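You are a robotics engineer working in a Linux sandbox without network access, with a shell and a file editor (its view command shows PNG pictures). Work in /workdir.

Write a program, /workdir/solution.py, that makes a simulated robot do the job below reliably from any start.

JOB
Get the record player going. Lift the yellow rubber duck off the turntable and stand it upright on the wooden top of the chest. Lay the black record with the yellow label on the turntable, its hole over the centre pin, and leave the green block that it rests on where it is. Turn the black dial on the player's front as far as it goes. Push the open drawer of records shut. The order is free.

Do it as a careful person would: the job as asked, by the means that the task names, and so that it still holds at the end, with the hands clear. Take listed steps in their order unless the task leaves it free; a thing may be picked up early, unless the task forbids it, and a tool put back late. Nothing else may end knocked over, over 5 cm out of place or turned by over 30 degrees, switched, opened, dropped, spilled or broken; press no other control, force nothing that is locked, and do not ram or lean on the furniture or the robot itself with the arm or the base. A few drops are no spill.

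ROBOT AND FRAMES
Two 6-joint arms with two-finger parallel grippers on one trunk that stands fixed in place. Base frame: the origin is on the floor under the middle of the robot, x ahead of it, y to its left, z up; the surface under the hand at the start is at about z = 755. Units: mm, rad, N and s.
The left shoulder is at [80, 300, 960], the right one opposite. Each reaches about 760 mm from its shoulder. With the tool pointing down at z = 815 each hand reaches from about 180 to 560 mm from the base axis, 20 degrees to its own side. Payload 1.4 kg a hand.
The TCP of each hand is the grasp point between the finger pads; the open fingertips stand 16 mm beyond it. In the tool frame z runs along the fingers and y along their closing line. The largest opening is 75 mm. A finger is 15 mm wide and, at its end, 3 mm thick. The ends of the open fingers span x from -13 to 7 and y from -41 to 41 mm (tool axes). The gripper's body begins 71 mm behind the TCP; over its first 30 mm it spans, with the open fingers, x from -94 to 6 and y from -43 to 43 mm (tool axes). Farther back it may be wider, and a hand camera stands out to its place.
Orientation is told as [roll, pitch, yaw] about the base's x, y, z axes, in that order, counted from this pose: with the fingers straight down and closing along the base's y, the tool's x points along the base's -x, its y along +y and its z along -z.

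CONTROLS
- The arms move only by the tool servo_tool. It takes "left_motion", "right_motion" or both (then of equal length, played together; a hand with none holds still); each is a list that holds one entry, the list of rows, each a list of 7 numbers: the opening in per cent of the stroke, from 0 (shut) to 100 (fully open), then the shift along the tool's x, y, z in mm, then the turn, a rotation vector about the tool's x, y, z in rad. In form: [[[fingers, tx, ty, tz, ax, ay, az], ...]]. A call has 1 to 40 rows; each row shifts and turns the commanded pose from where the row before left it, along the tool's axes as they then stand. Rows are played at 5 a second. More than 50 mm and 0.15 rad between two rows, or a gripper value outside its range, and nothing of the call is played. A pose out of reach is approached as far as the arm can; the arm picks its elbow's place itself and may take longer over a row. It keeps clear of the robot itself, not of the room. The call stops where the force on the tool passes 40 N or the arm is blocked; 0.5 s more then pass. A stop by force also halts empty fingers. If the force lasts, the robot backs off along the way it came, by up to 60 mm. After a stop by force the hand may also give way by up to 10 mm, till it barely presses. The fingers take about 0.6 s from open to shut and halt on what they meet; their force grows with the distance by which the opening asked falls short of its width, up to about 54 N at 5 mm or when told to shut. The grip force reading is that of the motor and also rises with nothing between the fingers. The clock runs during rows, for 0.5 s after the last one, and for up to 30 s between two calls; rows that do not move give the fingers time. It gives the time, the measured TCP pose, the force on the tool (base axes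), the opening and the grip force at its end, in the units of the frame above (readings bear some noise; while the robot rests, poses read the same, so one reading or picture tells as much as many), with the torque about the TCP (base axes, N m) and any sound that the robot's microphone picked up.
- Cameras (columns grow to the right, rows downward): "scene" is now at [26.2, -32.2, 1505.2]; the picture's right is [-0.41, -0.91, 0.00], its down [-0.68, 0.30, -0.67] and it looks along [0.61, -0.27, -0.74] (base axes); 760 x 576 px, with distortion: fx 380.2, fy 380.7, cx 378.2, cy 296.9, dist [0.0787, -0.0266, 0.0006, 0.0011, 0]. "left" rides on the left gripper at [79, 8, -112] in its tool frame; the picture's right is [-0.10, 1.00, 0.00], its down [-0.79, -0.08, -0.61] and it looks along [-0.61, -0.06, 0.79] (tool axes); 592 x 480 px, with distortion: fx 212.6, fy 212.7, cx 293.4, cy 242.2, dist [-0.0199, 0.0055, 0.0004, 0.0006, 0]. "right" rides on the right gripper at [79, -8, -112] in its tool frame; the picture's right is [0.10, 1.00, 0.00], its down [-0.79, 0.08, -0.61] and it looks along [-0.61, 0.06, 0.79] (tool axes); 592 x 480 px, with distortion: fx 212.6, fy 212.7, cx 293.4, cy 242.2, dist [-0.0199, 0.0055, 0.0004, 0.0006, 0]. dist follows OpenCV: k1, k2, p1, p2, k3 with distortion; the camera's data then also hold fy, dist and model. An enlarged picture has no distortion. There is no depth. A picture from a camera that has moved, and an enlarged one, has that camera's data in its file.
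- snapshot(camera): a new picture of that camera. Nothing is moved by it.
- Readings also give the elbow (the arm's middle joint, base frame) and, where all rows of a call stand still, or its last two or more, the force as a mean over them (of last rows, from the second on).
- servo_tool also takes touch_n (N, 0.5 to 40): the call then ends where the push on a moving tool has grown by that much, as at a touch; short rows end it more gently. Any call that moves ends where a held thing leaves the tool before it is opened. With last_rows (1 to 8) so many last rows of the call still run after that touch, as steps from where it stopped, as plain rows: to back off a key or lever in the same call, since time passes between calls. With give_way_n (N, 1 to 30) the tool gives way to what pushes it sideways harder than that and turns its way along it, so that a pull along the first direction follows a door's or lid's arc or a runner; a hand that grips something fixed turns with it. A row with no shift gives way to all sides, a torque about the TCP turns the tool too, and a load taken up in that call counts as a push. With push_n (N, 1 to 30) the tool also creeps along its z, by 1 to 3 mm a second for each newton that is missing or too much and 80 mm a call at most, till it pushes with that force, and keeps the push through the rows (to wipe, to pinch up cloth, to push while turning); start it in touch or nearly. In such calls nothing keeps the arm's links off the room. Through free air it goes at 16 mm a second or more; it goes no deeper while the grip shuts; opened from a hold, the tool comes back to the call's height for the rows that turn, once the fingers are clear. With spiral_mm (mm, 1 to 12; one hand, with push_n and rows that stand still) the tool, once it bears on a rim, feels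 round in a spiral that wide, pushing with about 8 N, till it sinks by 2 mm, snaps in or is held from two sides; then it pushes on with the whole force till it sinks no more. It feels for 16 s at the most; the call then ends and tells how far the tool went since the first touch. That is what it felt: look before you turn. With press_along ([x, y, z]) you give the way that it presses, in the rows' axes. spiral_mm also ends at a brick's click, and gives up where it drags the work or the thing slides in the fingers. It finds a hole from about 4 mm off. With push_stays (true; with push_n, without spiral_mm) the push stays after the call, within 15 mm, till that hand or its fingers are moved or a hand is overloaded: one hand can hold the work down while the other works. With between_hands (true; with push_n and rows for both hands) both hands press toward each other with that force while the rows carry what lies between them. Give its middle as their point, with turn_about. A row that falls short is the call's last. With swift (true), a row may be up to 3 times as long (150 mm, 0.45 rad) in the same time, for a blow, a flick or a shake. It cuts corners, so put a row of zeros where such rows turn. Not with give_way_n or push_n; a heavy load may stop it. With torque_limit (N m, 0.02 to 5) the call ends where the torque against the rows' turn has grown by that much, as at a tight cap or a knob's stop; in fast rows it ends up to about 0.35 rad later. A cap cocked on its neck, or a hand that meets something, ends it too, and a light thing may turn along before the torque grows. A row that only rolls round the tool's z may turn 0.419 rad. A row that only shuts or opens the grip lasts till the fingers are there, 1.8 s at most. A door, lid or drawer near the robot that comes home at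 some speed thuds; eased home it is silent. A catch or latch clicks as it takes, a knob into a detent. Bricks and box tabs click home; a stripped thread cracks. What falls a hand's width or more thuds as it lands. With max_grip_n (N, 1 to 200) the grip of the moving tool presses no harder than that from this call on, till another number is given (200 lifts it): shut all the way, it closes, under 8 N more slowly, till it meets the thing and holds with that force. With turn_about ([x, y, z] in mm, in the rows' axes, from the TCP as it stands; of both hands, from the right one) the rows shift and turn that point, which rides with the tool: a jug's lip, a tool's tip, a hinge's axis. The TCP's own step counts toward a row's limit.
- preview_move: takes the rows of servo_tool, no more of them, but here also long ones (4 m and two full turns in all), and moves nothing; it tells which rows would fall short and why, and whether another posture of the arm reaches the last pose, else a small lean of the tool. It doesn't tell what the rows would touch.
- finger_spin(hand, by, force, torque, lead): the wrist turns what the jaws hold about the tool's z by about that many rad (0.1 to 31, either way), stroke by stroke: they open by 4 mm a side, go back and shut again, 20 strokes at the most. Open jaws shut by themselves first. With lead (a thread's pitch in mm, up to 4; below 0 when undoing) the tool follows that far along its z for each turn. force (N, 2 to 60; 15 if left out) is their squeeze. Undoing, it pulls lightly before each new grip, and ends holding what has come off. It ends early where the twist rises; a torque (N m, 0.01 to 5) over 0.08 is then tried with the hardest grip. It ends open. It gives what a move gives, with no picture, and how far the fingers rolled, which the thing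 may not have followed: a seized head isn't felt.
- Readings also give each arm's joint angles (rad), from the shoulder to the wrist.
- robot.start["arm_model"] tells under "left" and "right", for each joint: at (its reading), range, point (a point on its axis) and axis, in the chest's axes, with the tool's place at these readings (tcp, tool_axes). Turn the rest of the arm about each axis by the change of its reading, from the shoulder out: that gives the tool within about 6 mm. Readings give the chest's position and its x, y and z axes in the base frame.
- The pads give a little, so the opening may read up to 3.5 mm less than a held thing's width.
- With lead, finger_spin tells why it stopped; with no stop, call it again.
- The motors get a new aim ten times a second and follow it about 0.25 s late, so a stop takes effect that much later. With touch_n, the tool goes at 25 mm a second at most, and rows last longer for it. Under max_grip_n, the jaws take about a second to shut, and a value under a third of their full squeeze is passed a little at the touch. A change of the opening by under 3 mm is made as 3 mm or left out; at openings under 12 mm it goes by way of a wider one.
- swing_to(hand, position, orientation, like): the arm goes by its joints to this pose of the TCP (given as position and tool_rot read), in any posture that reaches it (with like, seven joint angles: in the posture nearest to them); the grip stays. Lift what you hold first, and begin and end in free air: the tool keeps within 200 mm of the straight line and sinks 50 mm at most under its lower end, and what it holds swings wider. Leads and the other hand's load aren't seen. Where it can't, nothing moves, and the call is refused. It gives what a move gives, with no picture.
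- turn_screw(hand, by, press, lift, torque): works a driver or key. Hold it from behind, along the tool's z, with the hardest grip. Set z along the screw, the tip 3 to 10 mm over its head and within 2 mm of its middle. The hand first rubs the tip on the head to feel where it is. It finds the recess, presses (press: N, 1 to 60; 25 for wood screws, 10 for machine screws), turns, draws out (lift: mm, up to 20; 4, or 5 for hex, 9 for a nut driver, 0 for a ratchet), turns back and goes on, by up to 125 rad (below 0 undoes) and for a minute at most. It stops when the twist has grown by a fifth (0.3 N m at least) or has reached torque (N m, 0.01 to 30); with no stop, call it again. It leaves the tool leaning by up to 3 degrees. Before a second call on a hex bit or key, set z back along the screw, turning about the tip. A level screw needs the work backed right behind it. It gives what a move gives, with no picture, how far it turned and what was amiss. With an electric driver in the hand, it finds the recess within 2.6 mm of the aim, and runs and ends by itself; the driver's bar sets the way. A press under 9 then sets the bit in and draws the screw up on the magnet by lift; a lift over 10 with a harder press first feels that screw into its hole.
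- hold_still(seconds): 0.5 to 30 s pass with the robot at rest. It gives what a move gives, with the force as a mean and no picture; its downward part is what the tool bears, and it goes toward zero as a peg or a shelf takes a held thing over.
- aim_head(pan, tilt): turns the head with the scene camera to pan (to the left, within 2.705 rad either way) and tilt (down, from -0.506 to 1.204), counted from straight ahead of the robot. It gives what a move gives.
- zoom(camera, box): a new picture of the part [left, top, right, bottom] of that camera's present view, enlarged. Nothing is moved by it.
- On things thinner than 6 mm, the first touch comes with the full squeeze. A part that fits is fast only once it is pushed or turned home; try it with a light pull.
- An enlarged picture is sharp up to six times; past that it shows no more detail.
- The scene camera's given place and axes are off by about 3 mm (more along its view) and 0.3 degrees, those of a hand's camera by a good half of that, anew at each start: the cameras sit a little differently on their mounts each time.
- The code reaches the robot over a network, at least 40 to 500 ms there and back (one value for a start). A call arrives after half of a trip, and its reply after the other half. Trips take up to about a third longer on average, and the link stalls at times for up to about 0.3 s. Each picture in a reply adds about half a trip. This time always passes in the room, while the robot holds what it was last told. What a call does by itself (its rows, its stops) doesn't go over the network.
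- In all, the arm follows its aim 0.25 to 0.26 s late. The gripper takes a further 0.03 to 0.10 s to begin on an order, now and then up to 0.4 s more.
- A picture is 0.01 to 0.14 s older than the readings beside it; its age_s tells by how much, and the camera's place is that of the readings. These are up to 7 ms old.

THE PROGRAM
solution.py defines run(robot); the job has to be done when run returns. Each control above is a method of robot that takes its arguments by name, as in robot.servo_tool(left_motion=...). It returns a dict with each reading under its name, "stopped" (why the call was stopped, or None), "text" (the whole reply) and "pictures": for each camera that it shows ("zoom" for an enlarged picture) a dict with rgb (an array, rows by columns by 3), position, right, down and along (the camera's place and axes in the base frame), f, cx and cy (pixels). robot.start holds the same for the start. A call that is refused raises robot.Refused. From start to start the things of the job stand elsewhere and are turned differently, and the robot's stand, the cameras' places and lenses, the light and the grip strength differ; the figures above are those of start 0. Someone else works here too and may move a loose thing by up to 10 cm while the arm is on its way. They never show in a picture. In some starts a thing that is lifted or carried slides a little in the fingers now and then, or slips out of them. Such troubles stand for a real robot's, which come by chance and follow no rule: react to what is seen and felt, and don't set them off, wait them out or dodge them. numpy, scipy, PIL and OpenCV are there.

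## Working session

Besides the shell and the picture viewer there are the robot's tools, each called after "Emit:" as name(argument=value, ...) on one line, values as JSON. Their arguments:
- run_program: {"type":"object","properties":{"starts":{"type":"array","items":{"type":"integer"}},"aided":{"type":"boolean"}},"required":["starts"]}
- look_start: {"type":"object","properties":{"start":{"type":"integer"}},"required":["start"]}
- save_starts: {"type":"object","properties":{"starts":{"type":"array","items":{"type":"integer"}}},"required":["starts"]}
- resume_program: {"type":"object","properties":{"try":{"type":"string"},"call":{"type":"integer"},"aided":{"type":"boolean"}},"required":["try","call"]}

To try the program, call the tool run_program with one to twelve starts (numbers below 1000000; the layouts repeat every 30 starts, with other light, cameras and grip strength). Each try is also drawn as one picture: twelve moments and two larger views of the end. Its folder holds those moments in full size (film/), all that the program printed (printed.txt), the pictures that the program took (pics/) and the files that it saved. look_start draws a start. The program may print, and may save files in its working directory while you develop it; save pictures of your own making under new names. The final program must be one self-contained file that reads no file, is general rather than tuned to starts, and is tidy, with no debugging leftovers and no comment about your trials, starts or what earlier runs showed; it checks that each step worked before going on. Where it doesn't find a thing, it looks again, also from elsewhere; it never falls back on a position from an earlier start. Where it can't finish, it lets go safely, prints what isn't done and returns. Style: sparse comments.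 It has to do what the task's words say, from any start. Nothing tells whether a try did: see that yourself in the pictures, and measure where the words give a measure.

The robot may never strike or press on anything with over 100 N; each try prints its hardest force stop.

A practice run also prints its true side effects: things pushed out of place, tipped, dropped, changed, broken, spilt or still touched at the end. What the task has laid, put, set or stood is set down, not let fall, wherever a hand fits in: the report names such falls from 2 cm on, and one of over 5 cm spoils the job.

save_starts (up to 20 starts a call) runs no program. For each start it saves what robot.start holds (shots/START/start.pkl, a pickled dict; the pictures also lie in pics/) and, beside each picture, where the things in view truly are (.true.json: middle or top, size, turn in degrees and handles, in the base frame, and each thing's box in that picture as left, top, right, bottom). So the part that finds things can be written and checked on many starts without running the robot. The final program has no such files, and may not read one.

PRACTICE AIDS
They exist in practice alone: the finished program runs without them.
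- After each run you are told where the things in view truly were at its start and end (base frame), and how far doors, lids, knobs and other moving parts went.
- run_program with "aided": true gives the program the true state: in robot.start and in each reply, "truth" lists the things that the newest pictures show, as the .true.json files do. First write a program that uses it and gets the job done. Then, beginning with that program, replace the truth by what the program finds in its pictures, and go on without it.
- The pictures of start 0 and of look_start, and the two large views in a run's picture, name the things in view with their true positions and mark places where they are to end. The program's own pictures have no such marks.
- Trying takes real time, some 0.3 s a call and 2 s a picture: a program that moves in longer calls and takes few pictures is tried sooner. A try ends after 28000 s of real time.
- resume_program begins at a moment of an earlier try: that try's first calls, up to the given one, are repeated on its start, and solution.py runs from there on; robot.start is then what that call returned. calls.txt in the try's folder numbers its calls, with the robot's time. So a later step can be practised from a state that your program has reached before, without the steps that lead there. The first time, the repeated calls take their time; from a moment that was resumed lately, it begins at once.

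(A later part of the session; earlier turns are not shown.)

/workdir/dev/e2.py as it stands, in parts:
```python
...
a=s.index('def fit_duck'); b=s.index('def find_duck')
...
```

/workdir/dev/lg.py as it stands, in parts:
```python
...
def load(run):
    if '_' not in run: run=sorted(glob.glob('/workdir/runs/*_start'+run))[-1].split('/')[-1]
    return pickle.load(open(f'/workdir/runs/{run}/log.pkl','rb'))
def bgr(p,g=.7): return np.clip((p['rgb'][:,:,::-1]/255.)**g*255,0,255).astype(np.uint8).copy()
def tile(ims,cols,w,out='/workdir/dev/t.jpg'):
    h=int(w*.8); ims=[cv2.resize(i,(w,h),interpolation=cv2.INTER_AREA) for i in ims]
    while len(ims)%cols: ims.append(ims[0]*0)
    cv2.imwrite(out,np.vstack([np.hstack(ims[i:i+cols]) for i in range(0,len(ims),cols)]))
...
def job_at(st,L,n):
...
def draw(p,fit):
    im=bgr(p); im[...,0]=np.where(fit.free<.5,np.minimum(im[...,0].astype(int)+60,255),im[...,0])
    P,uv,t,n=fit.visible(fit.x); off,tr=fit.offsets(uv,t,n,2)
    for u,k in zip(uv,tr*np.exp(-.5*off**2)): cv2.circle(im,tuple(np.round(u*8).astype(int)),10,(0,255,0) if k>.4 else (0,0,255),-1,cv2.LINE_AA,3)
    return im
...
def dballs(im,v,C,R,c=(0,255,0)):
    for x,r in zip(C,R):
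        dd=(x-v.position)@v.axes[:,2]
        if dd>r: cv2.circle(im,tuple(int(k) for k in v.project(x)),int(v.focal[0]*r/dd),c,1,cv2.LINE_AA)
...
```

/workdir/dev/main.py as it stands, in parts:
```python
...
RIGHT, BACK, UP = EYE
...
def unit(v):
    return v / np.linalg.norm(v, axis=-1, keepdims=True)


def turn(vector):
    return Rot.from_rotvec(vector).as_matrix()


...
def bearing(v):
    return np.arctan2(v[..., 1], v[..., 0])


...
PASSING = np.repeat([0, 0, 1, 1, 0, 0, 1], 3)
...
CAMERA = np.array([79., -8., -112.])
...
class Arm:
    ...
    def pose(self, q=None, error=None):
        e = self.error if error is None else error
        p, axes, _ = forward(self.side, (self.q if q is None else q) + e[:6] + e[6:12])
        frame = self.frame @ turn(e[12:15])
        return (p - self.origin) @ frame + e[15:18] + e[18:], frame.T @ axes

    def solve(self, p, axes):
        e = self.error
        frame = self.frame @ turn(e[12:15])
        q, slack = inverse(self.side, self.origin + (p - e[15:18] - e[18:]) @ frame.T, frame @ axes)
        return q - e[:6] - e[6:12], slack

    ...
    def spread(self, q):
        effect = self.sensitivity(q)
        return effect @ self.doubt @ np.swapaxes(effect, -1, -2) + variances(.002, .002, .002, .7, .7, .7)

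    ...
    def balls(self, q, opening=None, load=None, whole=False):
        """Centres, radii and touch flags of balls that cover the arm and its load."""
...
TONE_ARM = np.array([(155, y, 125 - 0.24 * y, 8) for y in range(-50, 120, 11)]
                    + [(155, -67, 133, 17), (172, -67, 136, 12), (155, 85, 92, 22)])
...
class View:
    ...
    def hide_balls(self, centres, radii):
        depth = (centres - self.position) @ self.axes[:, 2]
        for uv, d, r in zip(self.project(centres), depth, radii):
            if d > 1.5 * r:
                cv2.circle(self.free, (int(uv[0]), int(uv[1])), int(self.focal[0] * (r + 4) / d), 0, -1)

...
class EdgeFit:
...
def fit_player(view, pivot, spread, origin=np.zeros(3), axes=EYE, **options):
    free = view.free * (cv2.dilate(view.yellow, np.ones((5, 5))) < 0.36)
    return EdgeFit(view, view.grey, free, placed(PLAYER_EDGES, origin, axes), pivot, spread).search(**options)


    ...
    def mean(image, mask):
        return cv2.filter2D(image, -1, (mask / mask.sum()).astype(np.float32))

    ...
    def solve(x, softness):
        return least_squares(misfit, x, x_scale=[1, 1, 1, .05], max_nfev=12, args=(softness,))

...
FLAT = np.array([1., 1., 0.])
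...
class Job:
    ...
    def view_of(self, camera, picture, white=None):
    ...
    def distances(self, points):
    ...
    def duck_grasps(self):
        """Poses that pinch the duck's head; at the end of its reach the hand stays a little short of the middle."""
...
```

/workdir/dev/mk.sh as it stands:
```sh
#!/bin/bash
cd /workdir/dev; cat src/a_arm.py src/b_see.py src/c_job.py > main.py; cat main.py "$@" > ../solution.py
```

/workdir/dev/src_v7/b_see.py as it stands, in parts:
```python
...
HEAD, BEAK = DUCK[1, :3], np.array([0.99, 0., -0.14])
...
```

```bash
cd /workdir; grep -n "" runs/031_start210/dev.txt | sed -n 45,175p | cut -c1-220
```

```text
45:  #27 zoom scene spot_record<spot_things<scan<s 
46:find_label 1.00 [339.9 -59.   60.9] n [-0.1 -0. ] 
47:find_duck 0.92 [37.  25.9 84.5] 213 
48:  #28 zoom scene spot_duck<spot_things<scan<sur 
49:fit_duck 0.92 [37.4 24.6 84.8] 214 
50:  #29 zoom scene scan<survey<attempt 
51:drawer_gap 0.0 
52:survey duck [37.4 24.6 84.8] 214 record [339.9 -59.   60.9] n [-0.1 -0. ] drawer 0.0 [2.8s]
53:helpful_turn -80 [2.6s]
54:  #30 t72 grip<rub<wheel<pick_duck<move_ 1 p [ 243.8 -133.7  491.1] F [-2  2  2] T [ 3 12 -4] w 0.0 42 q [ 26   0 160   0 158   0]  
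55:  #31 t76 go<rub<wheel<pick_duck 16 p [ 72.1 -69.  130.8] F [ 9 -3  3] T [-12  -5   1] w 0.0 41 q [ 45 108 114 -22 189 -89]  
56:  #32 t76 settle<go<rub<wheel<pick_duck 1 p [ 71.7 -65.6 128.2] F [ 6 -3  2] T [-3  2 -4] w 0.0 41 q [ 44 109 112 -21 188 -89]  
57:  #33 t77 settle<go<rub<wheel<pick_duck 1 p [ 69.8 -67.5 129.7] F [ 4 -2  1] T [-3  1  2] w 0.0 42 q [ 45 109 112 -21 188 -89]  
58:go [ 68.7 -65.7 134.5] az 136 pitch 20 yz -54.5 
59:  #34 snapshot right sight_player<rub<wheel<pick_du 
60:fit_player 64/83 [ 0.2  0.1 -0.3] [0.  0.8 2.6] strain 1 
61:learn [  0   0  -1 -55 -14 -41   1   1   1   1  -2   0  -2   0   0] [18.3 -8.1  0.2  0.1 -0.1 -0.7] 
62:  #35 t79 line<rub<wheel<pick_duck 2 p [ 69.5 -65.4 101.6] F [ 3 -2  2] T [-4 -7  1] w 0.0 41 q [ 44 115 112 -28 189 -89]  
63:  #36 t80 line<rub<wheel<pick_duck 5 p [ 65.4 -62.9  94.4] F [ 8 -4  4] T [ 3 -5 -3] w 0.0 42 q [ 45 120 109 -33 191 -89]  
64:  #37 t86 rub<wheel<pick_duck<move_duck 22 p [ 13.9 -91.   98.4] F [13 -3  4] T [9 9 8] w 0.0 42 q [ 52 140  66 -11 196 -86]  
65:  #38 t88 line<rub<wheel<pick_duck 5 p [ 19.4 -90.7 131.5] F [ 6 -3  0] T [9 9 0] w 0.0 42 q [ 52 131  66   3 195 -86]  
66:  #39 t92 park<survey<pick_duck<move_duc 18 p [ 245.  -134.4  489.1] F [-1 -2 -1] T [16  5 -7] w 0.0 42 q [ 25   0 161  -1 157   0]  
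67:  #40 snapshot scene scan<survey<pick_duck<move_duc  TRUE duck [ 44  -5 121] y179 t0
68:  #41 zoom scene scan<survey<pick_duck<move_duc 
69:fit_player 303/330 [ 0. -0. -0.] [-0.  0.  0.] strain 0 
70:find_label 0.95 [338.9 -58.2  61.2] n [0.1 0.4] 
71:  #42 zoom scene spot_record<spot_things<scan<s 
72:find_label 1.00 [339.9 -59.1  61. ] n [-0.1 -0. ] 
73:find_duck 0.92 [43.2 -3.2 84.4] 179 
74:  #43 zoom scene spot_duck<spot_things<scan<sur 
75:fit_duck 0.91 [44.2 -4.  84.8] 180 
76:survey duck [44.2 -4.  84.8] 180 record [339.9 -59.1  61. ] n [-0.1 -0. ] drawer 0.0 [2.6s]
77:helpful_turn -40 [2.7s]
78:  #44 t101 grip<rub<wheel<pick_duck<move_ 1 p [ 245.9 -134.6  489.8] F [-2  0  1] T [ 7  2 -3] w 0.0 42 q [ 25  -1 161   0 157   0]  
79:  #45 t105 go<rub<wheel<pick_duck 16 p [ 70.2 -68.9 133.5] F [13 -5  3] T [2 4 6] w 0.0 42 q [ 45 108 112 -20 189 -89]  
80:go [ 68.7 -65.7 134.5] az 136 pitch 20 yz -54.5 
81:  #46 snapshot right sight_player<rub<wheel<pick_du 
82:fit_player 58/78 [ 0.1  0.3 -0.2] [-0.2  0.3  2. ] strain 1 
83:learn [  0   1  -1 -55 -14 -41   1   1   1   1  -2  -1  -2   1   0] [18.4 -8.   0.1  0.1  0.  -0.6] 
84:  #47 t107 line<rub<wheel<pick_duck 3 p [ 71.2 -67.   99.4] F [11 -5  2] T [4 0 6] w 0.0 42 q [ 45 115 112 -27 190 -89]  
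85:  #48 t108 settle<line<rub<wheel<pick_duc 1 p [ 70.2 -65.3  98.9] F [ 6 -3  2] T [-4 -6 -7] w 0.0 42 q [ 44 116 112 -28 189 -89]  
86:  #49 t109 line<rub<wheel<pick_duck 4 p [ 66.8 -65.5  94.6] F [ 6 -2  4] T [-4 -1 -3] w 0.0 42 q [ 45 118 112 -34 190 -89]  
87:  #50 t114 rub<wheel<pick_duck<move_duck 22 p [ 13.6 -91.9  98.2] F [ 9 -3  4] T [10  4  9] w 0.0 42 q [ 52 140  66 -10 196 -87]  
88:  #51 t116 line<rub<wheel<pick_duck 5 p [ 19.5 -90.8 129.3] F [ 4 -2 -1] T [10  7 -1] w 0.0 41 q [ 52 132  64   5 195 -86]  
89:  #52 t120 park<survey<pick_duck<move_duc 16 p [ 244.4 -133.2  488.5] F [-3  3  3] T [ 5  8 -6] w 0.0 41 q [ 25   0 161  -2 157   0]  
90:  #53 snapshot scene scan<survey<pick_duck<move_duc  TRUE duck [ 31 -32 121] y139 t0
91:  #54 zoom scene scan<survey<pick_duck<move_duc 
92:fit_player 307/327 [ 0. -0. -0.] [-0.  0.  0.] strain 0 
93:find_label 0.95 [338.9 -58.   61.1] n [0.1 0.4] 
94:  #55 zoom scene spot_record<spot_things<scan<s 
95:find_label 1.00 [339.9 -58.9  60.8] n [-0.1 -0.1] 
96:find_duck 0.92 [ 29.2 -30.5  84.5] 139 
97:  #56 zoom scene spot_duck<spot_things<scan<sur 
98:fit_duck 0.92 [ 30.4 -31.7  84.8] 139 
99:survey duck [ 30.4 -31.7  84.8] 139 record [339.9 -58.9  60.8] n [-0.1 -0.1] drawer 0.0 [2.1s]
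100:helpful_turn 0 [2.6s]
101:  #57 t127 grip<pick_duck<move_duck<attem 1 p [ 244.7 -133.2  486.8] F [-1  1  0] T [ 6  2 -3] w 74.7 0 q [ 25   0 162  -2 157   0]  
102:best the duck -21
103:  #58 t131 go<reach_for_duck<pick_duck<mo 13 p [ 80.4 -68.2 197.7] F [10 -7  0] T [10 -7 -2] w 74.7 0 q [ 33  87 123 -18 168  18]  
104:go [ 82.1 -69.5 195.7] az 143 pitch 17 yz 5.7 
105:  #59 snapshot right sight_player<sight_duck<reach_ 
106:fit_player 82/116 [0.1 0.  0.1] [-2.2 -0.1  0.6] strain 0 
107:fit_player 82/116 [0.1 0.  0.2] [-2.5  0.   0.4] strain 0 
108:learn [  0   1   0 -56 -14 -40  -1   0   1   0   1   1  -2   1  -1] [19.1 -7.9  0.4  1.1 -0.2 -0.3] 
109:fit_duck 0.92 [ 30.2 -32.3  84.2] 140 
110:best the duck -43
111:  #60 t133 line<reach_for_duck<pick_duck< 3 p [ 60.9 -54.2 161.1] F [ 9 -5  1] T [-7 -2  1] w 74.7 0 q [ 34 103 110 -25 169   7]  
112:  #61 t134 settle<line<reach_for_duck<pic 1 p [ 59.1 -52.4 165.7] F [ 6 -3  0] T [ 3 -4 -5] w 74.7 0 q [ 34 103 110 -26 168   6]  
113:  #62 snapshot right sight_player<sight_duck<reach_ 
114:fit_player 90/150 [-0.   0.1 -0.2] [-1.1  2.2  0.1] strain 2 
115:fit_player 90/150 [-0.1  0.  -0.3] [-1.3  2.1  0.2] strain 0 
116:learn [  0   2   0 -59 -14 -41   1   0   1   1  -1   0  -2   1  -1] [19.7 -8.2  1.1  1.7 -1.2 -0.1] 
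117:fit_duck 0.92 [ 30.  -32.   85.1] 137 
118:  #63 t138 line<reach_for_duck<pick_duck< 15 p [ 23.1 -28.3 149.8] F [ 8 -5  2] T [-6 -8  0] w 74.7 0 q [ 33 136  52  -3 167   6]  
119:  #64 t139 settle<line<reach_for_duck<pic 1 p [ 22.6 -26.8 149.3] F [ 7 -5  2] T [ -4 -10   3] w 74.7 0 q [ 33 137  50  -1 168   7]  
120:  #65 t140 settle<line<reach_for_duck<pic 2 p [ 23.5 -25.5 150.2] F [ 4 -2  8] T [ -86 -113    4] w 74.7 0 q [ 33 135  55  -5 168   7]  
121:  #66 t141 settle<line<reach_for_duck<pic 1 p [ 23.5 -25.6 150. ] F [-2  1  5] T [-62 -85  -6] w 74.7 0 q [ 33 135  55  -5 168   7]  
122:  #67 t142 settle<line<reach_for_duck<pic 1 p [ 23.4 -25.5 150.1] F [ 7 -6  4] T [-38 -45  11] w 74.7 0 q [ 33 135  54  -5 168   7]  
123:  #68 swing_to anchor<settle<line<reach_for_d [-0.515, -0.702, 0.0, 2.398, 0.899, 1.555, -0.003] None []
124:anchor [ 2. -2. -2.  2.  0.  0.] 
125:Hitch: the right hand did not get to its place.
126:  #69 t145 back_off<recover<attempt 6 p [ 21.1 -58.7 178.3] F [-9  5 -2] T [ 5 -5  6] w 74.7 0 q [ 38 118  76 -10 172   8]  
127:  #70 t149 park<survey<attempt 16 p [ 247.  -135.   493.7] F [-5  5  4] T [2 1 3] w 74.7 0 q [ 25  -1 160   0 157   0]  
128:  #71 snapshot scene scan<survey<attempt 
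129:  #72 zoom scene scan<survey<attempt 
130:fit_player 307/327 [ 0. -0.  0.] [-0.  0.  0.] strain 0 
131:find_label 0.95 [338.9 -58.1  61.2] n [0.1 0.4] 
132:  #73 zoom scene spot_record<spot_things<scan<s 
133:find_label 1.00 [339.9 -59.   61. ] n [-0.1 -0. ] 
134:find_duck 0.92 [ 29.2 -30.5  84.5] 139 
135:  #74 zoom scene spot_duck<spot_things<scan<sur 
136:fit_duck 0.92 [ 30.4 -31.7  84.8] 139 
137:survey duck [ 30.4 -31.7  84.8] 139 record [339.9 -59.   61. ] n [-0.1 -0. ] drawer 0.0 [2.1s]
138:helpful_turn 0 [2.3s]
139:  #75 t155 grip<pick_duck<move_duck<attem 1 p [ 246.2 -134.2  493. ] F [-2  1  2] T [ 0 11  3] w 74.7 0 q [ 25   0 160   0 157   0]  
140:best the duck -34
141:  #76 t159 go<reach_for_duck<pick_duck<mo 14 p [ 80. -74. 193.] F [ 4 -1  1] T [-3 -9  8] w 74.7 0 q [ 38  87 128 -28 179  -1]  
142:go [ 79.5 -74.5 191.5] az 139 pitch 14 yz -5.8 
143:  #77 snapshot right sight_player<sight_duck<reach_ 
144:fit_player 100/141 [0.  0.1 0. ] [-1.6 -0.   0.7] strain 0 
145:fit_player 104/142 [-0.1  0.1 -0. ] [-2.4  0.1  0.6] strain 0 
146:learn [  0   3   1 -59 -14 -41   0   0   1   1   0   0  -2   1  -1] [20.1 -8.1  1.3  0.9 -0.2 -0.2] 
147:fit_duck 0.91 [ 30.2 -32.1  84.4] 138 
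148:best the duck -36
149:  #78 t161 line<reach_for_duck<pick_duck< 4 p [ 57.8 -56.8 164.6] F [ 9 -6  2] T [ 3 -1 -5] w 74.7 0 q [ 37 104 107 -24 179  -1]  
150:  #79 snapshot right sight_player<sight_duck<reach_ 
151:fit_player 97/149 [-0.   0.  -0.3] [0.5 2.7 0.1] strain 2 
152:fit_player 97/149 [-0.1 -0.  -0.3] [0.4 2.7 0.2] strain 0 
153:learn [  0   3   1 -60 -14 -41   2   0   1   0  -1  -1  -2   1  -1] [20.2 -8.3  1.4  0.9 -1.3 -0.3] 
154:fit_duck 0.92 [ 29.8 -31.8  84.8] 136 
155:  #80 t166 line<reach_for_duck<pick_duck< 17 p [ 22.7 -26.8 150.8] F [-3  2  2] T [-29 -26  -5] w 74.7 0 q [ 35 141  42   3 177  -2]  
156:  #81 t167 settle<line<reach_for_duck<pic 2 p [ 22.4 -25.8 149.9] F [ 3 -3  6] T [-51 -59  -1] w 74.7 0 q [ 35 141  42   2 177  -2]  
157:  #82 t168 settle<line<reach_for_duck<pic 1 p [ 22.3 -26.3 150.4] F [10 -6  6] T [-52 -62 -14] w 74.7 0 q [ 36 140  44   1 177  -2]  
158:  #83 t169 settle<line<reach_for_duck<pic 1 p [ 22.1 -26.5 150.4] F [ 6 -5  6] T [-48 -52   2] w 74.7 0 q [ 36 140  43   2 177  -2]  
159:  #84 t170 settle<line<reach_for_duck<pic 1 p [ 21.9 -26.8 149. ] F [ 0 -2  6] T [-78 -90 -19] w 74.7 0 q [ 36 141  42   3 177  -2]  
160:  #85 swing_to anchor<settle<line<reach_for_d [-0.515, -0.702, 0.0, 2.398, 0.899, 1.553, -0.003] None []
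161:anchor [ 2. -4. -2. -4.  2.  1.] 
162:Hitch: the right hand did not get to its place.
163:  #86 t173 back_off<recover<attempt 7 p [ 21.1 -58.8 180.2] F [-10   5   0] T [ 4 -5  6] w 74.7 0 q [ 40 121  70  -4 181   0]  
164:  #87 t177 park<survey<attempt 16 p [ 245.4 -133.   492.3] F [-4  4  4] T [ 6  8 -6] w 74.7 0 q [ 25   0 159   0 157   0]  
165:  #88 snapshot scene scan<survey<attempt 
166:  #89 zoom scene scan<survey<attempt 
167:fit_player 307/327 [ 0. -0. -0.] [ 0. -0.  0.] strain 0 
168:find_label 0.95 [338.9 -58.2  61.3] n [0.1 0.4] 
169:  #90 zoom scene spot_record<spot_things<scan<s 
170:find_label 1.00 [339.9 -59.1  61. ] n [-0.1 -0. ] 
171:find_duck 0.92 [ 29.2 -30.5  84.5] 139 
172:  #91 zoom scene spot_duck<spot_things<scan<sur 
173:fit_duck 0.92 [ 30.4 -31.7  84.8] 139 
174:survey duck [ 30.4 -31.7  84.8] 139 record [339.9 -59.1  61. ] n [-0.1 -0. ] drawer 0.0 [2.0s]
175:helpful_turn 0 [2.3s]
```

```bash
cd /workdir/dev; sed -n 1,75p src/b_see.py; grep -n "def robot_distance" -A14 src/b_see.py; cat > q26.py <<'E'
from lg import *
st,L=load(sys.argv[1])
for n in map(int,sys.argv[2:]):
    j=job_at(st,L,n); a=j.arm
    C,R,T=a.balls(a.q); p,ax=a.pose()
    print(n,p,'pitch',d(np.arcsin(-ax[2,2])),'duck',j.duck, 'head',None if j.duck is None else j.duck+turn(j.duck_yaw*UP)@HEAD)
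    for k,v in j.distances(C).items():
        i=(v-R).argmin()
        if (v-R)[i]<25: print('   ',k,round((v-R)[i],1),'ball',i,C[i],R[i],(C[i]-p)@ax)
E
python q26.py 031_start210 67 84
```

```text
# ---------------------------------------------------------------- the things

DECK, MAT, BLOCK = 70.4, 84., 60.
PLAYER = (-130, -135, 0), (210, 135, 72)
RECORD, LABEL, HOLE = 87.5, 43.9, 19.
LEVEL = np.cos(rad(7))
DIAL = np.array([145., -146., 40.])
DRAWER_FRONT = -162.
DUCK = np.array([[-3., 0., 20.3, 34., 35.5, 20.2], [15.4, 0., 53.6, 20.4, 20.4, 20.8], [-29., 0., 23., 12., 27., 16.]])
HEAD, BEAK = DUCK[1, :3], np.array([0.99, 0., -0.14])


def outline(corners, face, step):
    """Edge points of a bright patch: place, tangent, way to the bright side, surface normal."""
    corners, rows = np.array(corners, float), []
    for a, b in zip(corners, np.roll(corners, -1, 0)):
        along, count = unit(b - a), max(3, int(np.linalg.norm(b - a) / step))
        inward = np.cross(face, along)
        inward *= np.sign(inward @ (corners.mean(0) - a))
        rows += [[a + (b - a) * (i + .5) / count, along, inward, face] for i in range(count)]
    return np.array(rows)


def circle(radius, count):
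    a = (np.arange(count) + .5) * 2 * np.pi / count
    return radius * np.stack([np.cos(a), np.sin(a), 0 * a], 1)


def ring(radius, z, bright_side, count):
    out = circle(1, count)
    return np.stack([radius * out + z * UP, np.cross(UP, out), bright_side * out, np.tile(UP, (count, 1))], 1)


def front_patch(x0, x1, z0, z1, y, step):
    return outline([(x0, y, z0), (x1, y, z0), (x1, y, z1), (x0, y, z1)], -BACK, step)


PLAYER_EDGES = np.concatenate([
    outline([(-120.3, -125.1, DECK), (200.1, -125.1, DECK), (200.1, 125.1, DECK), (-120.3, 125.1, DECK)], UP, 7),
    ring(96, MAT, 1, 100), front_patch(-110.2, 80.3, 19.6, 60.4, -135.6, 6)])
LABEL_EDGES = np.concatenate([ring(LABEL, 0, -1, 80), ring(HOLE, 0, 1, 30)])
TAG_EDGES = front_patch(-29.5, 56.5, -78.5, -58, DRAWER_FRONT - 0.7, 4)
TONE_ARM = np.array([(155, y, 125 - 0.24 * y, 8) for y in range(-50, 120, 11)]
                    + [(155, -67, 133, 17), (172, -67, 136, 12), (155, 85, 92, 22)])


def floor_under(p):
    if np.hypot(p[0], p[1]) < 100:
        return MAT
    return DECK if -130 < p[0] < 210 and abs(p[1]) < 135 else 0.


def over_chest(p, inset=0.):
    return -208 + inset < p[0] < 668 - inset and -165 + inset < p[1] < 268 - inset


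def box_distance(points, low, high):
    d = np.maximum(np.array(low) - points, points - np.array(high))
    return np.linalg.norm(np.maximum(d, 0), axis=-1) + np.minimum(d.max(-1), 0)


def post_distance(points, centre, radius, bottom, top):
    flat = np.stack([np.linalg.norm(points[..., :2] - centre[:2], axis=-1), points[..., 2]], -1)
    return box_distance(flat, (-radius, bottom), (radius, top))


def rod_distance(points, start, end):
    offset, along = points - start[..., None, :], (end - start)[..., None, :]
    part = np.clip((offset * along).sum(-1) / (along ** 2).sum(-1), 0, 1)
    return np.linalg.norm(offset - part[..., None] * along, axis=-1)


def robot_distance(points):
    """From the trunk and the folded left arm, for points in the base frame."""
74:def robot_distance(points):
75-    """From the trunk and the folded left arm, for points in the base frame."""
76-    return np.minimum(box_distance(points, (-80, -433, 805), (161, 433, 871)),
77-                      box_distance(points, (-150, -90, 0), (130, 600, 1600)))
78-
79-
80-def body_distance(points):
81-    """From the duck's body, for points in the duck's own axes."""
82-    offset = points - DUCK[0, :3]
83-    size = np.linalg.norm(offset / DUCK[0, 3:], axis=-1)
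84-    return (size - 1) * size / np.linalg.norm(offset / DUCK[0, 3:] ** 2, axis=-1)
85-
86-
87-# ---------------------------------------------------------------- seeing
88-
67 [ 23.4 -25.5 150.1] pitch 12.62110027649348 duck [ 30.  -32.   85.1] head [ 18.8 -21.4 138.7]
    player 10.4 ball 5 [ 136.1 -101.    99.4] 17.0 [  79.   -8. -121.]
    tone arm 8.1 ball 5 [ 136.1 -101.    99.4] 17.0 [  79.   -8. -121.]
    head 16.3 ball 39 [ 38.4  11.9 142.5] 1.5 [  5.  -38.9  12. ]
    duck 20.7 ball 11 [ -8.5 -50.1 142.7] 1.5 [ 5.  38.9 12. ]
84 [ 21.9 -26.8 149. ] pitch 13.111615641536707 duck [ 29.8 -31.8  84.8] head [ 18.8 -21.  138.4]
    player 11.7 ball 5 [ 134.9 -103.4  100.7] 17.0 [  79.   -8. -121.]
    tone arm 9.2 ball 5 [ 134.9 -103.4  100.7] 17.0 [  79.   -8. -121.]
    head 15.4 ball 39 [ 38.9  10.3 145.3] 1.5 [  5.  -38.9  12. ]
    duck 17.2 ball 11 [-10.3 -49.3 137.5] 1.5 [ 5.  38.8 12. ]
```

View /workdir/runs/031_start210/film.png

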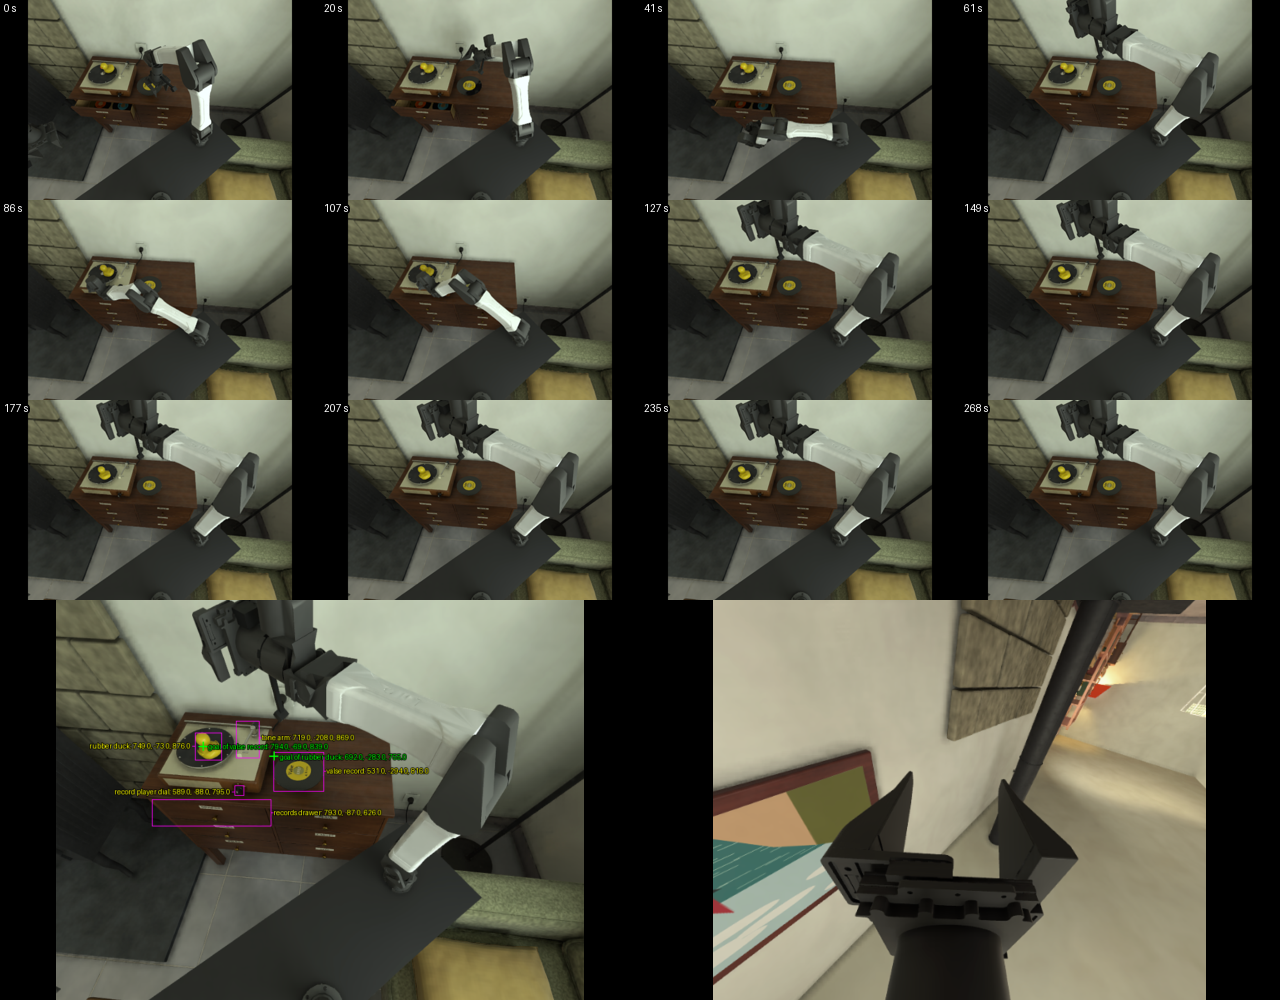

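```bash
cd /workdir; cat > solution.py <<'E'
import pickle, numpy as np
def run(robot):
    out=[robot.start]
    out.append(robot.snapshot(camera='scene'))
    out.append(robot.zoom(camera='scene',box=[180,150,380,302]))
    out.append(robot.snapshot(camera='right'))
    out.append(robot.snapshot(camera='left'))
    pickle.dump(out,open('peek.pkl','wb'))
E
```

```text
(no output)
```

Emit:
resume_program(try="031_start210", call=65, aided=true)

```text
start 210: the program ran to its end; ended at 141 s after 4 calls; force stops 0; side effects: player is still touched; rubber duck was dragged, not carried; picture: runs/032_start210/film.png
truly, at the start (base frame, mm): rubber duck middle [789.0, -113.0, 876.0], turned 90.0 degrees; music chest top top [692.0, -283.0, 755.0], turned -129.0 degrees; valse record middle [531.0, -294.0, 816.0], turned -39.0 degrees; turntable top [794.0, -69.0, 839.0], turned -129.0 degrees; record player dial middle [589.0, -88.0, 795.0], turned to 0.0 degrees (shut 0.0, open 60.0); records drawer middle [739.0, -42.0, 626.0], slid to 70.0 (shut 0.0, open 299.0); block of soap middle [531.0, -294.0, 785.0], turned -39.0 degrees; cards drawer middle [519.0, -420.0, 626.0], slid to 0.0 (shut 0.0, open 299.0); tone arm middle [719.0, -208.0, 869.0], turned to -13.6 degrees (shut -14.0, open 0.0); tone arm pivot middle [761.0, -243.0, 854.0], turned to 0.0 degrees (shut 0.0, open 36.0); record player middle [768.0, -100.0, 797.0], turned -129.0 degrees; tango record middle [641.0, -85.0, 590.0], turned -31.0 degrees; maps drawer middle [519.0, -420.0, 474.0], slid to 0.0 (shut 0.0, open 299.0)
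truly, at the end (base frame, mm): rubber duck middle [749.0, -73.0, 876.0], turned 10.0 degrees; valse record middle [531.0, -294.0, 816.0], turned -39.0 degrees; turntable top [794.0, -69.0, 839.0], turned 151.0 degrees; record player dial middle [589.0, -88.0, 795.0], turned to 0.0 degrees (shut 0.0, open 60.0); records drawer middle [793.0, -87.0, 626.0], slid to -0.0 (shut 0.0, open 299.0); turntable middle [794.0, -69.0, 833.0], turned to 79.8 degrees (shut 0.0, open 360.0); record player middle [768.0, -100.0, 797.0], turned -129.0 degrees; tone arm middle [719.0, -208.0, 869.0], turned to -13.7 degrees (shut -14.0, open 0.0); tone arm pivot middle [761.0, -243.0, 854.0], turned to 0.0 degrees (shut 0.0, open 36.0); record player cord middle [840.0, -342.0, 772.0]; block of soap middle [531.0, -294.0, 785.0], turned -39.0 degrees; record player plug middle [860.0, -421.0, 855.0], turned -129.0 degrees; candles drawer middle [793.0, -87.0, 474.0], slid to 0.0 (shut 0.0, open 299.0)
truly, parts that move: record player dial turns from 0 (shut) to 60 (open) degrees: 0 at the start, 0 to 0 on the way, 0 at the end; records drawer slides from 0 (shut) to 299 (open) mm: 70 at the start, -0 to 70 on the way, -0 at the end; cards drawer slides from 0 (shut) to 299 (open) mm: 0 at the start, 0 to 0 on the way, 0 at the end; tone arm turns from -14 (shut) to 0 (open) degrees: -13.6 at the start, -13.7 to -13.6 on the way, -13.7 at the end; tone arm pivot turns from 0 (shut) to 36 (open) degrees: 0 at the start, 0 to 0 on the way, 0 at the end; maps drawer slides from 0 (shut) to 299 (open) mm: 0 at the start, 0 to 0 on the way, 0 at the end; turntable turns from 0 (shut) to 360 (open) degrees: 0 at the start, -3.9 to 81.7 on the way, 79.8 at the end; candles drawer slides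 from 0 (shut) to 299 (open) mm: 0 at the start, 0 to 0 on the way, 0 at the end
```

```bash
cd /workdir/dev; ./mk.sh; python - <<'E'
from lg import *
o=pickle.load(open('/workdir/runs/032_start210/peek.pkl','rb'))
st,L=load('031_start210'); j=job_at(st,L,65)
z=o[2]['pictures']['zoom']; v=j.view_of('scene',z); im=bgr(z)
C,R,T=j.arm.balls(j.arm.q); 
im2=im.copy(); dballs(im2,v,C[:9],R[:9])
tile([im,im2,bgr(o[3]['pictures']['right']),bgr(o[4]['pictures']['left'])],2,700)
E
```

```text
(no output)
```

View /workdir/dev/t.jpg

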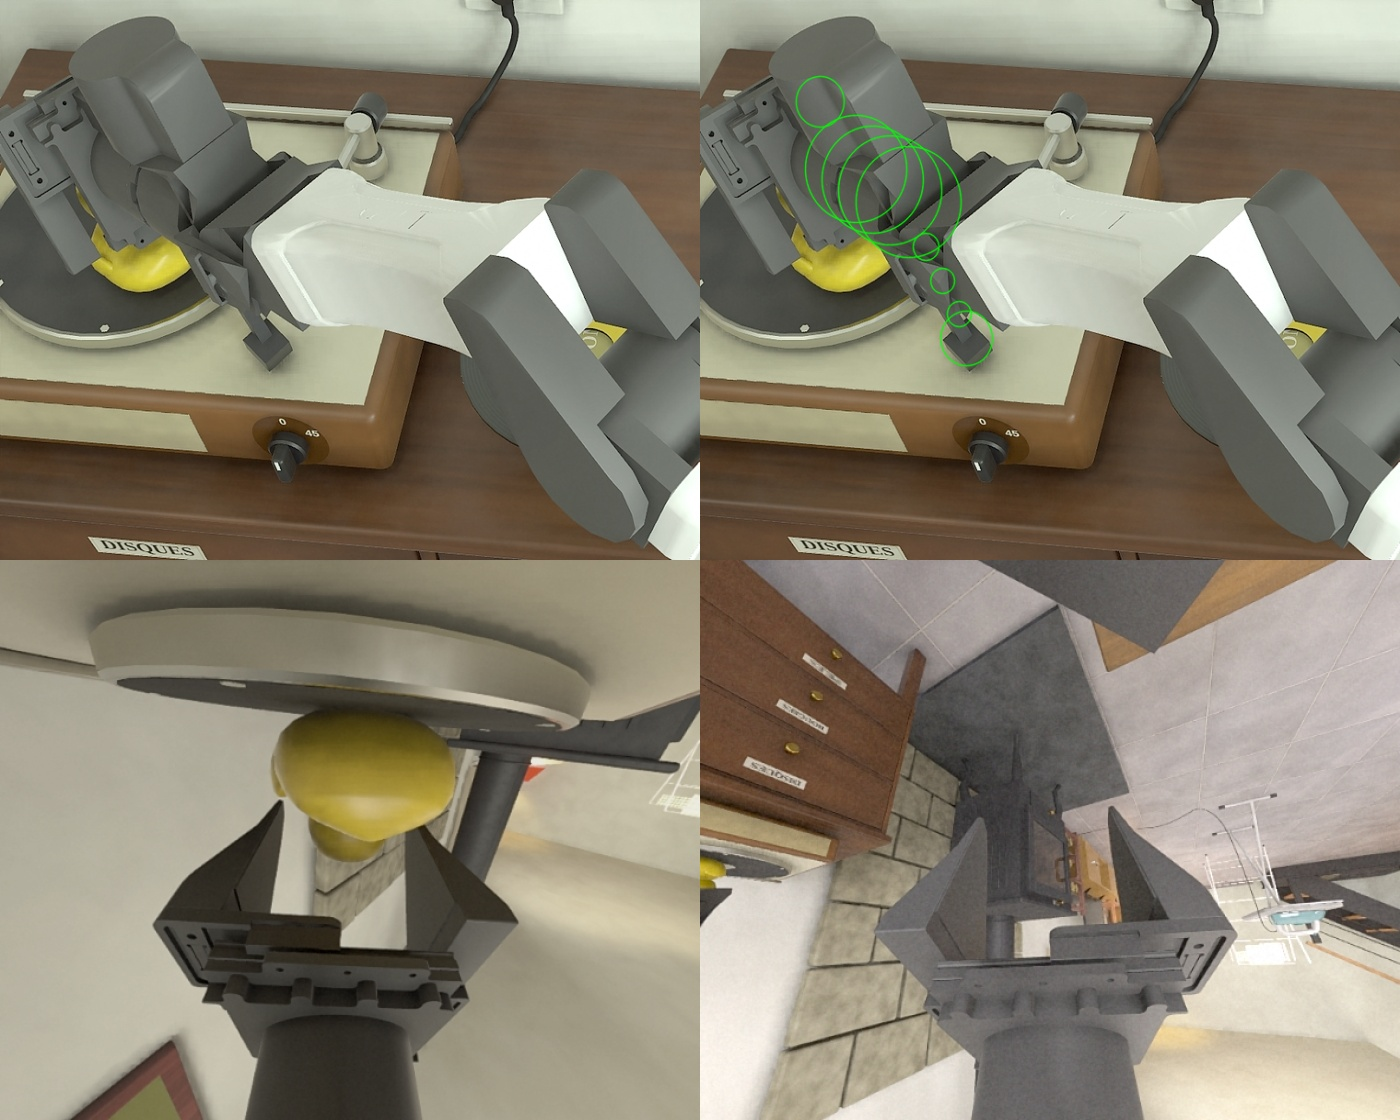

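```bash
cd /workdir/dev; python - <<'E'
from lg import *
o=pickle.load(open('/workdir/runs/032_start210/peek.pkl','rb'))
st,L=load('031_start210'); j=job_at(st,L,65); a=j.arm
P=o[3]['pictures']['right']; v=j.view_of('right',P); v.hide_balls(TONE_ARM[:, :3], TONE_ARM[:, 3])
p,ax=a.pose(); print(p, p+ax@CAMERA, v.position)
for k in (1,4,16):
    f=fit_player(v,p+ax@CAMERA,a.spread(a.q)*k,tries=8000); print(f.support,f.seen,d(f.x[:3]),f.x[3:])
cv2.imwrite('t.jpg',cv2.resize(draw(P,f),None,fx=2,fy=2))
print(np.sqrt(np.diag(a.spread(a.q))))
E
grep -n "best the duck" /workdir/runs/02[89]*/dev.txt | awk -F: '{print $1,$3}' | sed 's/.*start//; s/.dev.txt best the duck//' | awk '{a[$1]=a[$1]" "$2} END{for(k in a) print k, a[k]}' | sort -n
```

```text
[ 23.5 -25.5 150.2] [129.  -95.7  97.4] [128.5 -95.7  96.4]
59.454647301854486 165 [0.2 0.3 0.3] [-1.4 -3.1  4.1]
84.56941583069207 165 [0.3 0.  0.2] [ 4.2 -4.1  5. ]
80.49302503469056 163 [ 0.2 -0.1  0.1] [ 5.2 -6.7  5.4]
[0.  0.  0.  2.9 3.1 3.4]
122  28 28
124  10 17
125  12 12
129  5 6 5 5
130  21 20
131  7 7 9 12
132  20 17
133  12 11
134  7 8
135  13 -7
136  7 5
137  -40 -42
138  7 -0
140  13 12
141  34 33
142  2 3
143  13 14
144  20 17
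145  13 15
146  20 20
147  35 35
149  26 26
```

View /workdir/dev/t.jpg

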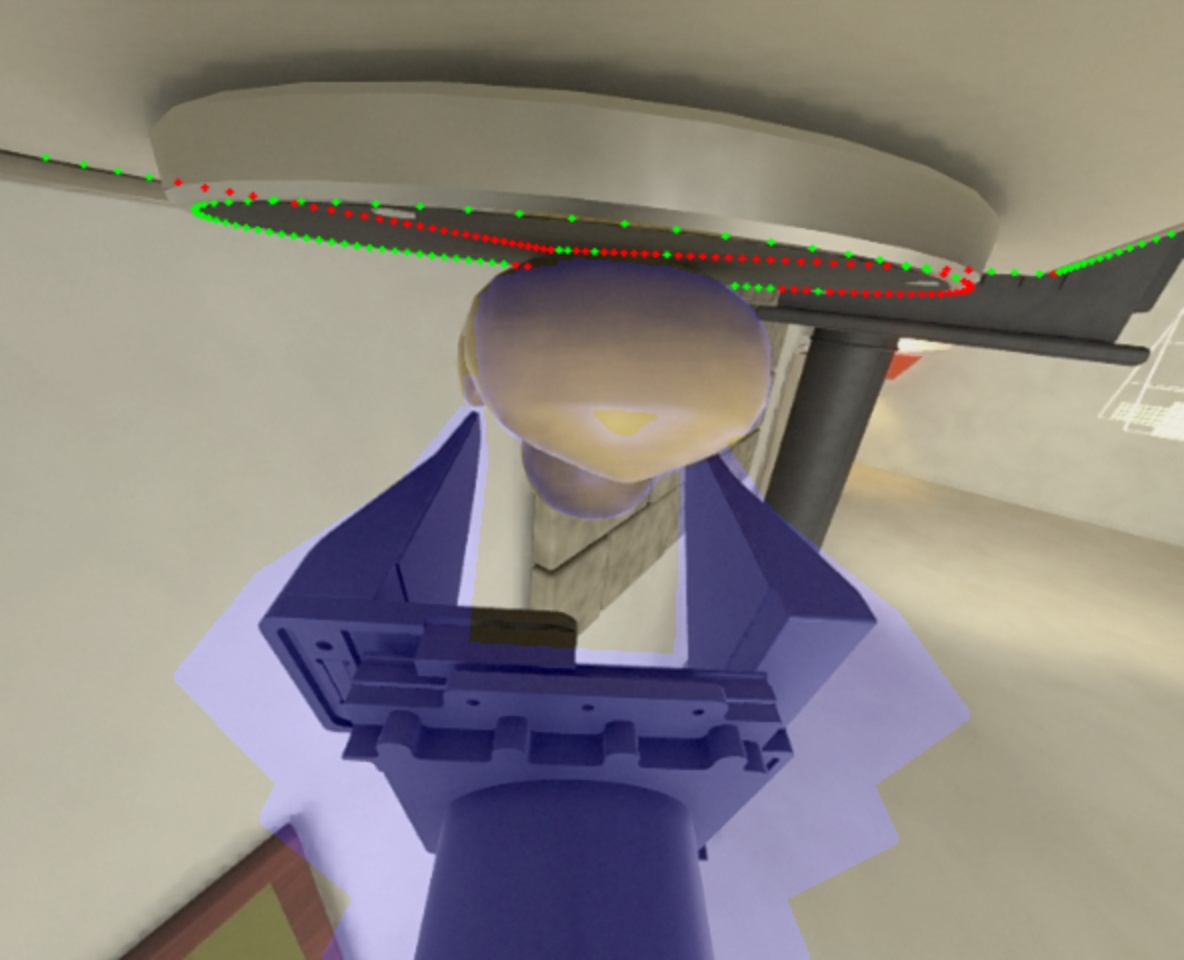

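```bash
cd /workdir/dev; cat > q27.py <<'E'
from lg import *
rows=[]
for f in sorted(glob.glob('/workdir/runs/0[23]*/log.pkl')):
    st,L=pickle.load(open(f,'rb'))
    if len(L)<60: continue
    ef=L[-1][4]['error']
    if len(ef)!=21: continue
    for n,l in enumerate(L[:-1],1):
        if l[0]=='snapshot' and l[3].startswith('sight_player'):
            e0,e1=l[4]['error'],L[n][4]['error']
            if np.allclose(e0,e1): continue
            j=job_at(st,L,n); a=j.arm
            p0,A0=a.pose(error=e0); p1,A1=a.pose(error=e1); p2,_=a.pose(error=ef*(1-PASSING))
            out=unit((p1-a.shoulder)*FLAT)
            rows.append((l[3].split('<')[1],np.linalg.norm((p1-a.shoulder)[:2]),a.q[2],(p1-p0)@out,(p1-p0)[2],(p1-p2)@out,(p1-p2)[2]))
pickle.dump(rows,open('q27.pkl','wb'))
T=np.array([r[0] for r in rows]); X=np.array([r[1:] for r in rows])
for t in sorted(set(T)):
    for lo,hi in ((0,400),(400,500),(500,600),(600,660),(660,800)):
        m=(T==t)&(X[:,0]>=lo)&(X[:,0]<hi)
        if m.sum()>5: print(t,lo,m.sum(),X[m,2:].mean(0),X[m,2:].std(0))
E
python q27.py
cat > q28.py <<'E'
from lg import *
st,L=load(sys.argv[1]); j=job_at(st,L,int(sys.argv[2])); a=j.arm
p,ax,m=j.duck_grasps(); head=j.duck+turn(j.duck_yaw*UP)@HEAD
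print('dist',np.hypot(*(head-a.shoulder)[:2]))
roll=d(np.arcsin(ax[:,2,1]/np.sqrt(1-ax[:,2,2]**2)))
for r in np.unique(roll.round()):
    k=np.where(abs(roll-r)<.6)[0]; i=k[m[k].argmax()]
    q,sl=a.solve(p[i],ax[i]); C,R,T=a.balls(q,opening=75)
    g={n:((v-R+1000*(T&(n in('head','duck')))).min().round(),int((v-R+1000*(T&(n in('head','duck')))).argmin())) for n,v in j.distances(C).items()}
    print(r,'merit %.0f az %.0f pitch %.0f slack %.0f'%(m[i],d(bearing(ax[i,:,2])),d(np.arcsin(-ax[i,2,2])),sl),(p[i]-head)@ax[i],{n:(int(v[0]),v[1]) for n,v in g.items() if v[0]<22})
E
python q28.py 031_start210 63
```

```text
overview 0 47 [-0.2 -0.   0.7  0.3] [2.7 3.1 1.3 1.1]
overview 400 51 [-1.   0.3  0.   0.3] [5.6 5.7 2.2 1.8]
overview 500 82 [0.  0.9 0.2 0.7] [4.1 7.5 1.5 1.6]
rub 600 22 [ 0.1 -1.9 -0.1 -1.1] [1.  1.7 0.8 1. ]
rub 660 17 [-0.6 -1.2  0.4 -1.1] [1.5 3.2 1.  1.1]
sight_dial 0 18 [0.1 0.8 0.4 0.5] [1.5 1.3 1.3 1.2]
sight_dial 400 11 [-0.6  0.3  0.1  0.4] [0.9 1.1 0.9 1.1]
sight_dial 500 42 [-0.3 -0.2 -0.2 -0.4] [1.  1.  0.9 1.2]
sight_duck 400 17 [-0.5 -0.8 -0.6 -0.6] [0.5 0.9 0.7 0.8]
sight_duck 500 38 [-0.4 -0.6 -0.5 -0.5] [0.7 1.  0.6 0.6]
sight_duck 600 78 [-0.4 -0.3 -0.2 -0.4] [1.4 1.1 0.8 0.9]
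sight_duck 660 39 [-0.1 -0.6 -0.3 -1. ] [0.7 0.8 0.6 0.8]
sight_hold 400 14 [-0.7 -0.  -0.6 -1. ] [1.2 1.4 0.8 1.1]
sight_hold 600 18 [-0.5 -1.1 -0.1 -1.5] [1.  1.3 0.7 1. ]
sight_hold 660 46 [ 0.2 -1.1  0.4 -1.3] [1.4 1.7 1.3 1.8]
sight_record 0 76 [0.  0.7 0.8 0.8] [1.2 1.6 1.4 1.4]
turn_dial 0 7 [0.8 0.2 0.6 0. ] [1.5 1.9 1.3 1.4]
turn_dial 400 7 [0.3 0.8 0.5 0.6] [1.2 1.  0.9 0.8]
turn_dial 500 24 [-0.2 -0.5  0.1 -0.2] [1.1 1.7 0.8 1.2]
dist 737.6173609743632
-42.0 merit -144 az 171 pitch 8 slack 9 [-1.5 -1.3 -4.3] {'player': (16, 5), 'turntable': (17, 28), 'tone arm': (-12, 5), 'duck': (-4, 23)}
-36.0 merit -117 az 175 pitch 8 slack 7 [-1.6 -1.2 -8.3] {'player': (11, 5), 'tone arm': (-9, 8), 'duck': (1, 23)}
-30.0 merit -84 az 135 pitch 8 slack 5 [-1.7 -1.  -8.3] {'player': (6, 5), 'tone arm': (4, 5), 'duck': (7, 23)}
-24.0 merit -68 az 135 pitch 11 slack 1 [-1.8 -0.8 -8.4] {'player': (9, 5), 'tone arm': (3, 5), 'duck': (12, 23)}
-18.0 merit -51 az 135 pitch 11 slack 2 [ 0.1  0.  -8. ] {'player': (3, 5), 'tone arm': (11, 5), 'duck': (14, 23)}
-12.0 merit -46 az 139 pitch 14 slack 1 [ 1.9  0.4 -7.5] {'player': (6, 5), 'tone arm': (8, 5), 'duck': (17, 23)}
-6.0 merit -35 az 139 pitch 14 slack 2 [ 1.9  0.2 -7.5] {'player': (3, 5), 'tone arm': (15, 5), 'duck': (20, 23)}
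0.0 merit -36 az 143 pitch 14 slack 4 [ 1.9  0.  -7.5] {'player': (2, 5), 'tone arm': (9, 7)}
6.0 merit -38 az 143 pitch 14 slack 5 [ 1.9 -0.2 -7.5] {'player': (2, 5), 'tone arm': (12, 7), 'duck': (21, 51)}
12.0 merit -38 az 139 pitch 14 slack 5 [ 1.9 -0.4 -7.5] {'player': (2, 5), 'tone arm': (21, 64), 'duck': (17, 51)}
18.0 merit -48 az 131 pitch 14 slack 2 [-0.5  0.1 -8.1] {'player': (7, 5), 'duck': (14, 51)}
24.0 merit -50 az 123 pitch 11 slack 2 [-1.8  0.8 -8.4] {'player': (10, 5), 'duck': (9, 51)}
30.0 merit -57 az 127 pitch 14 slack 3 [-1.7  1.  -8.5] {'player': (19, 5), 'duck': (9, 51)}
36.0 merit -75 az 131 pitch 17 slack 2 [-1.5  1.1 -8.6] {'duck': (8, 51)}
42.0 merit -86 az 131 pitch 17 slack 4 [-1.4  1.3 -8.6] {'duck': (6, 51)}
```

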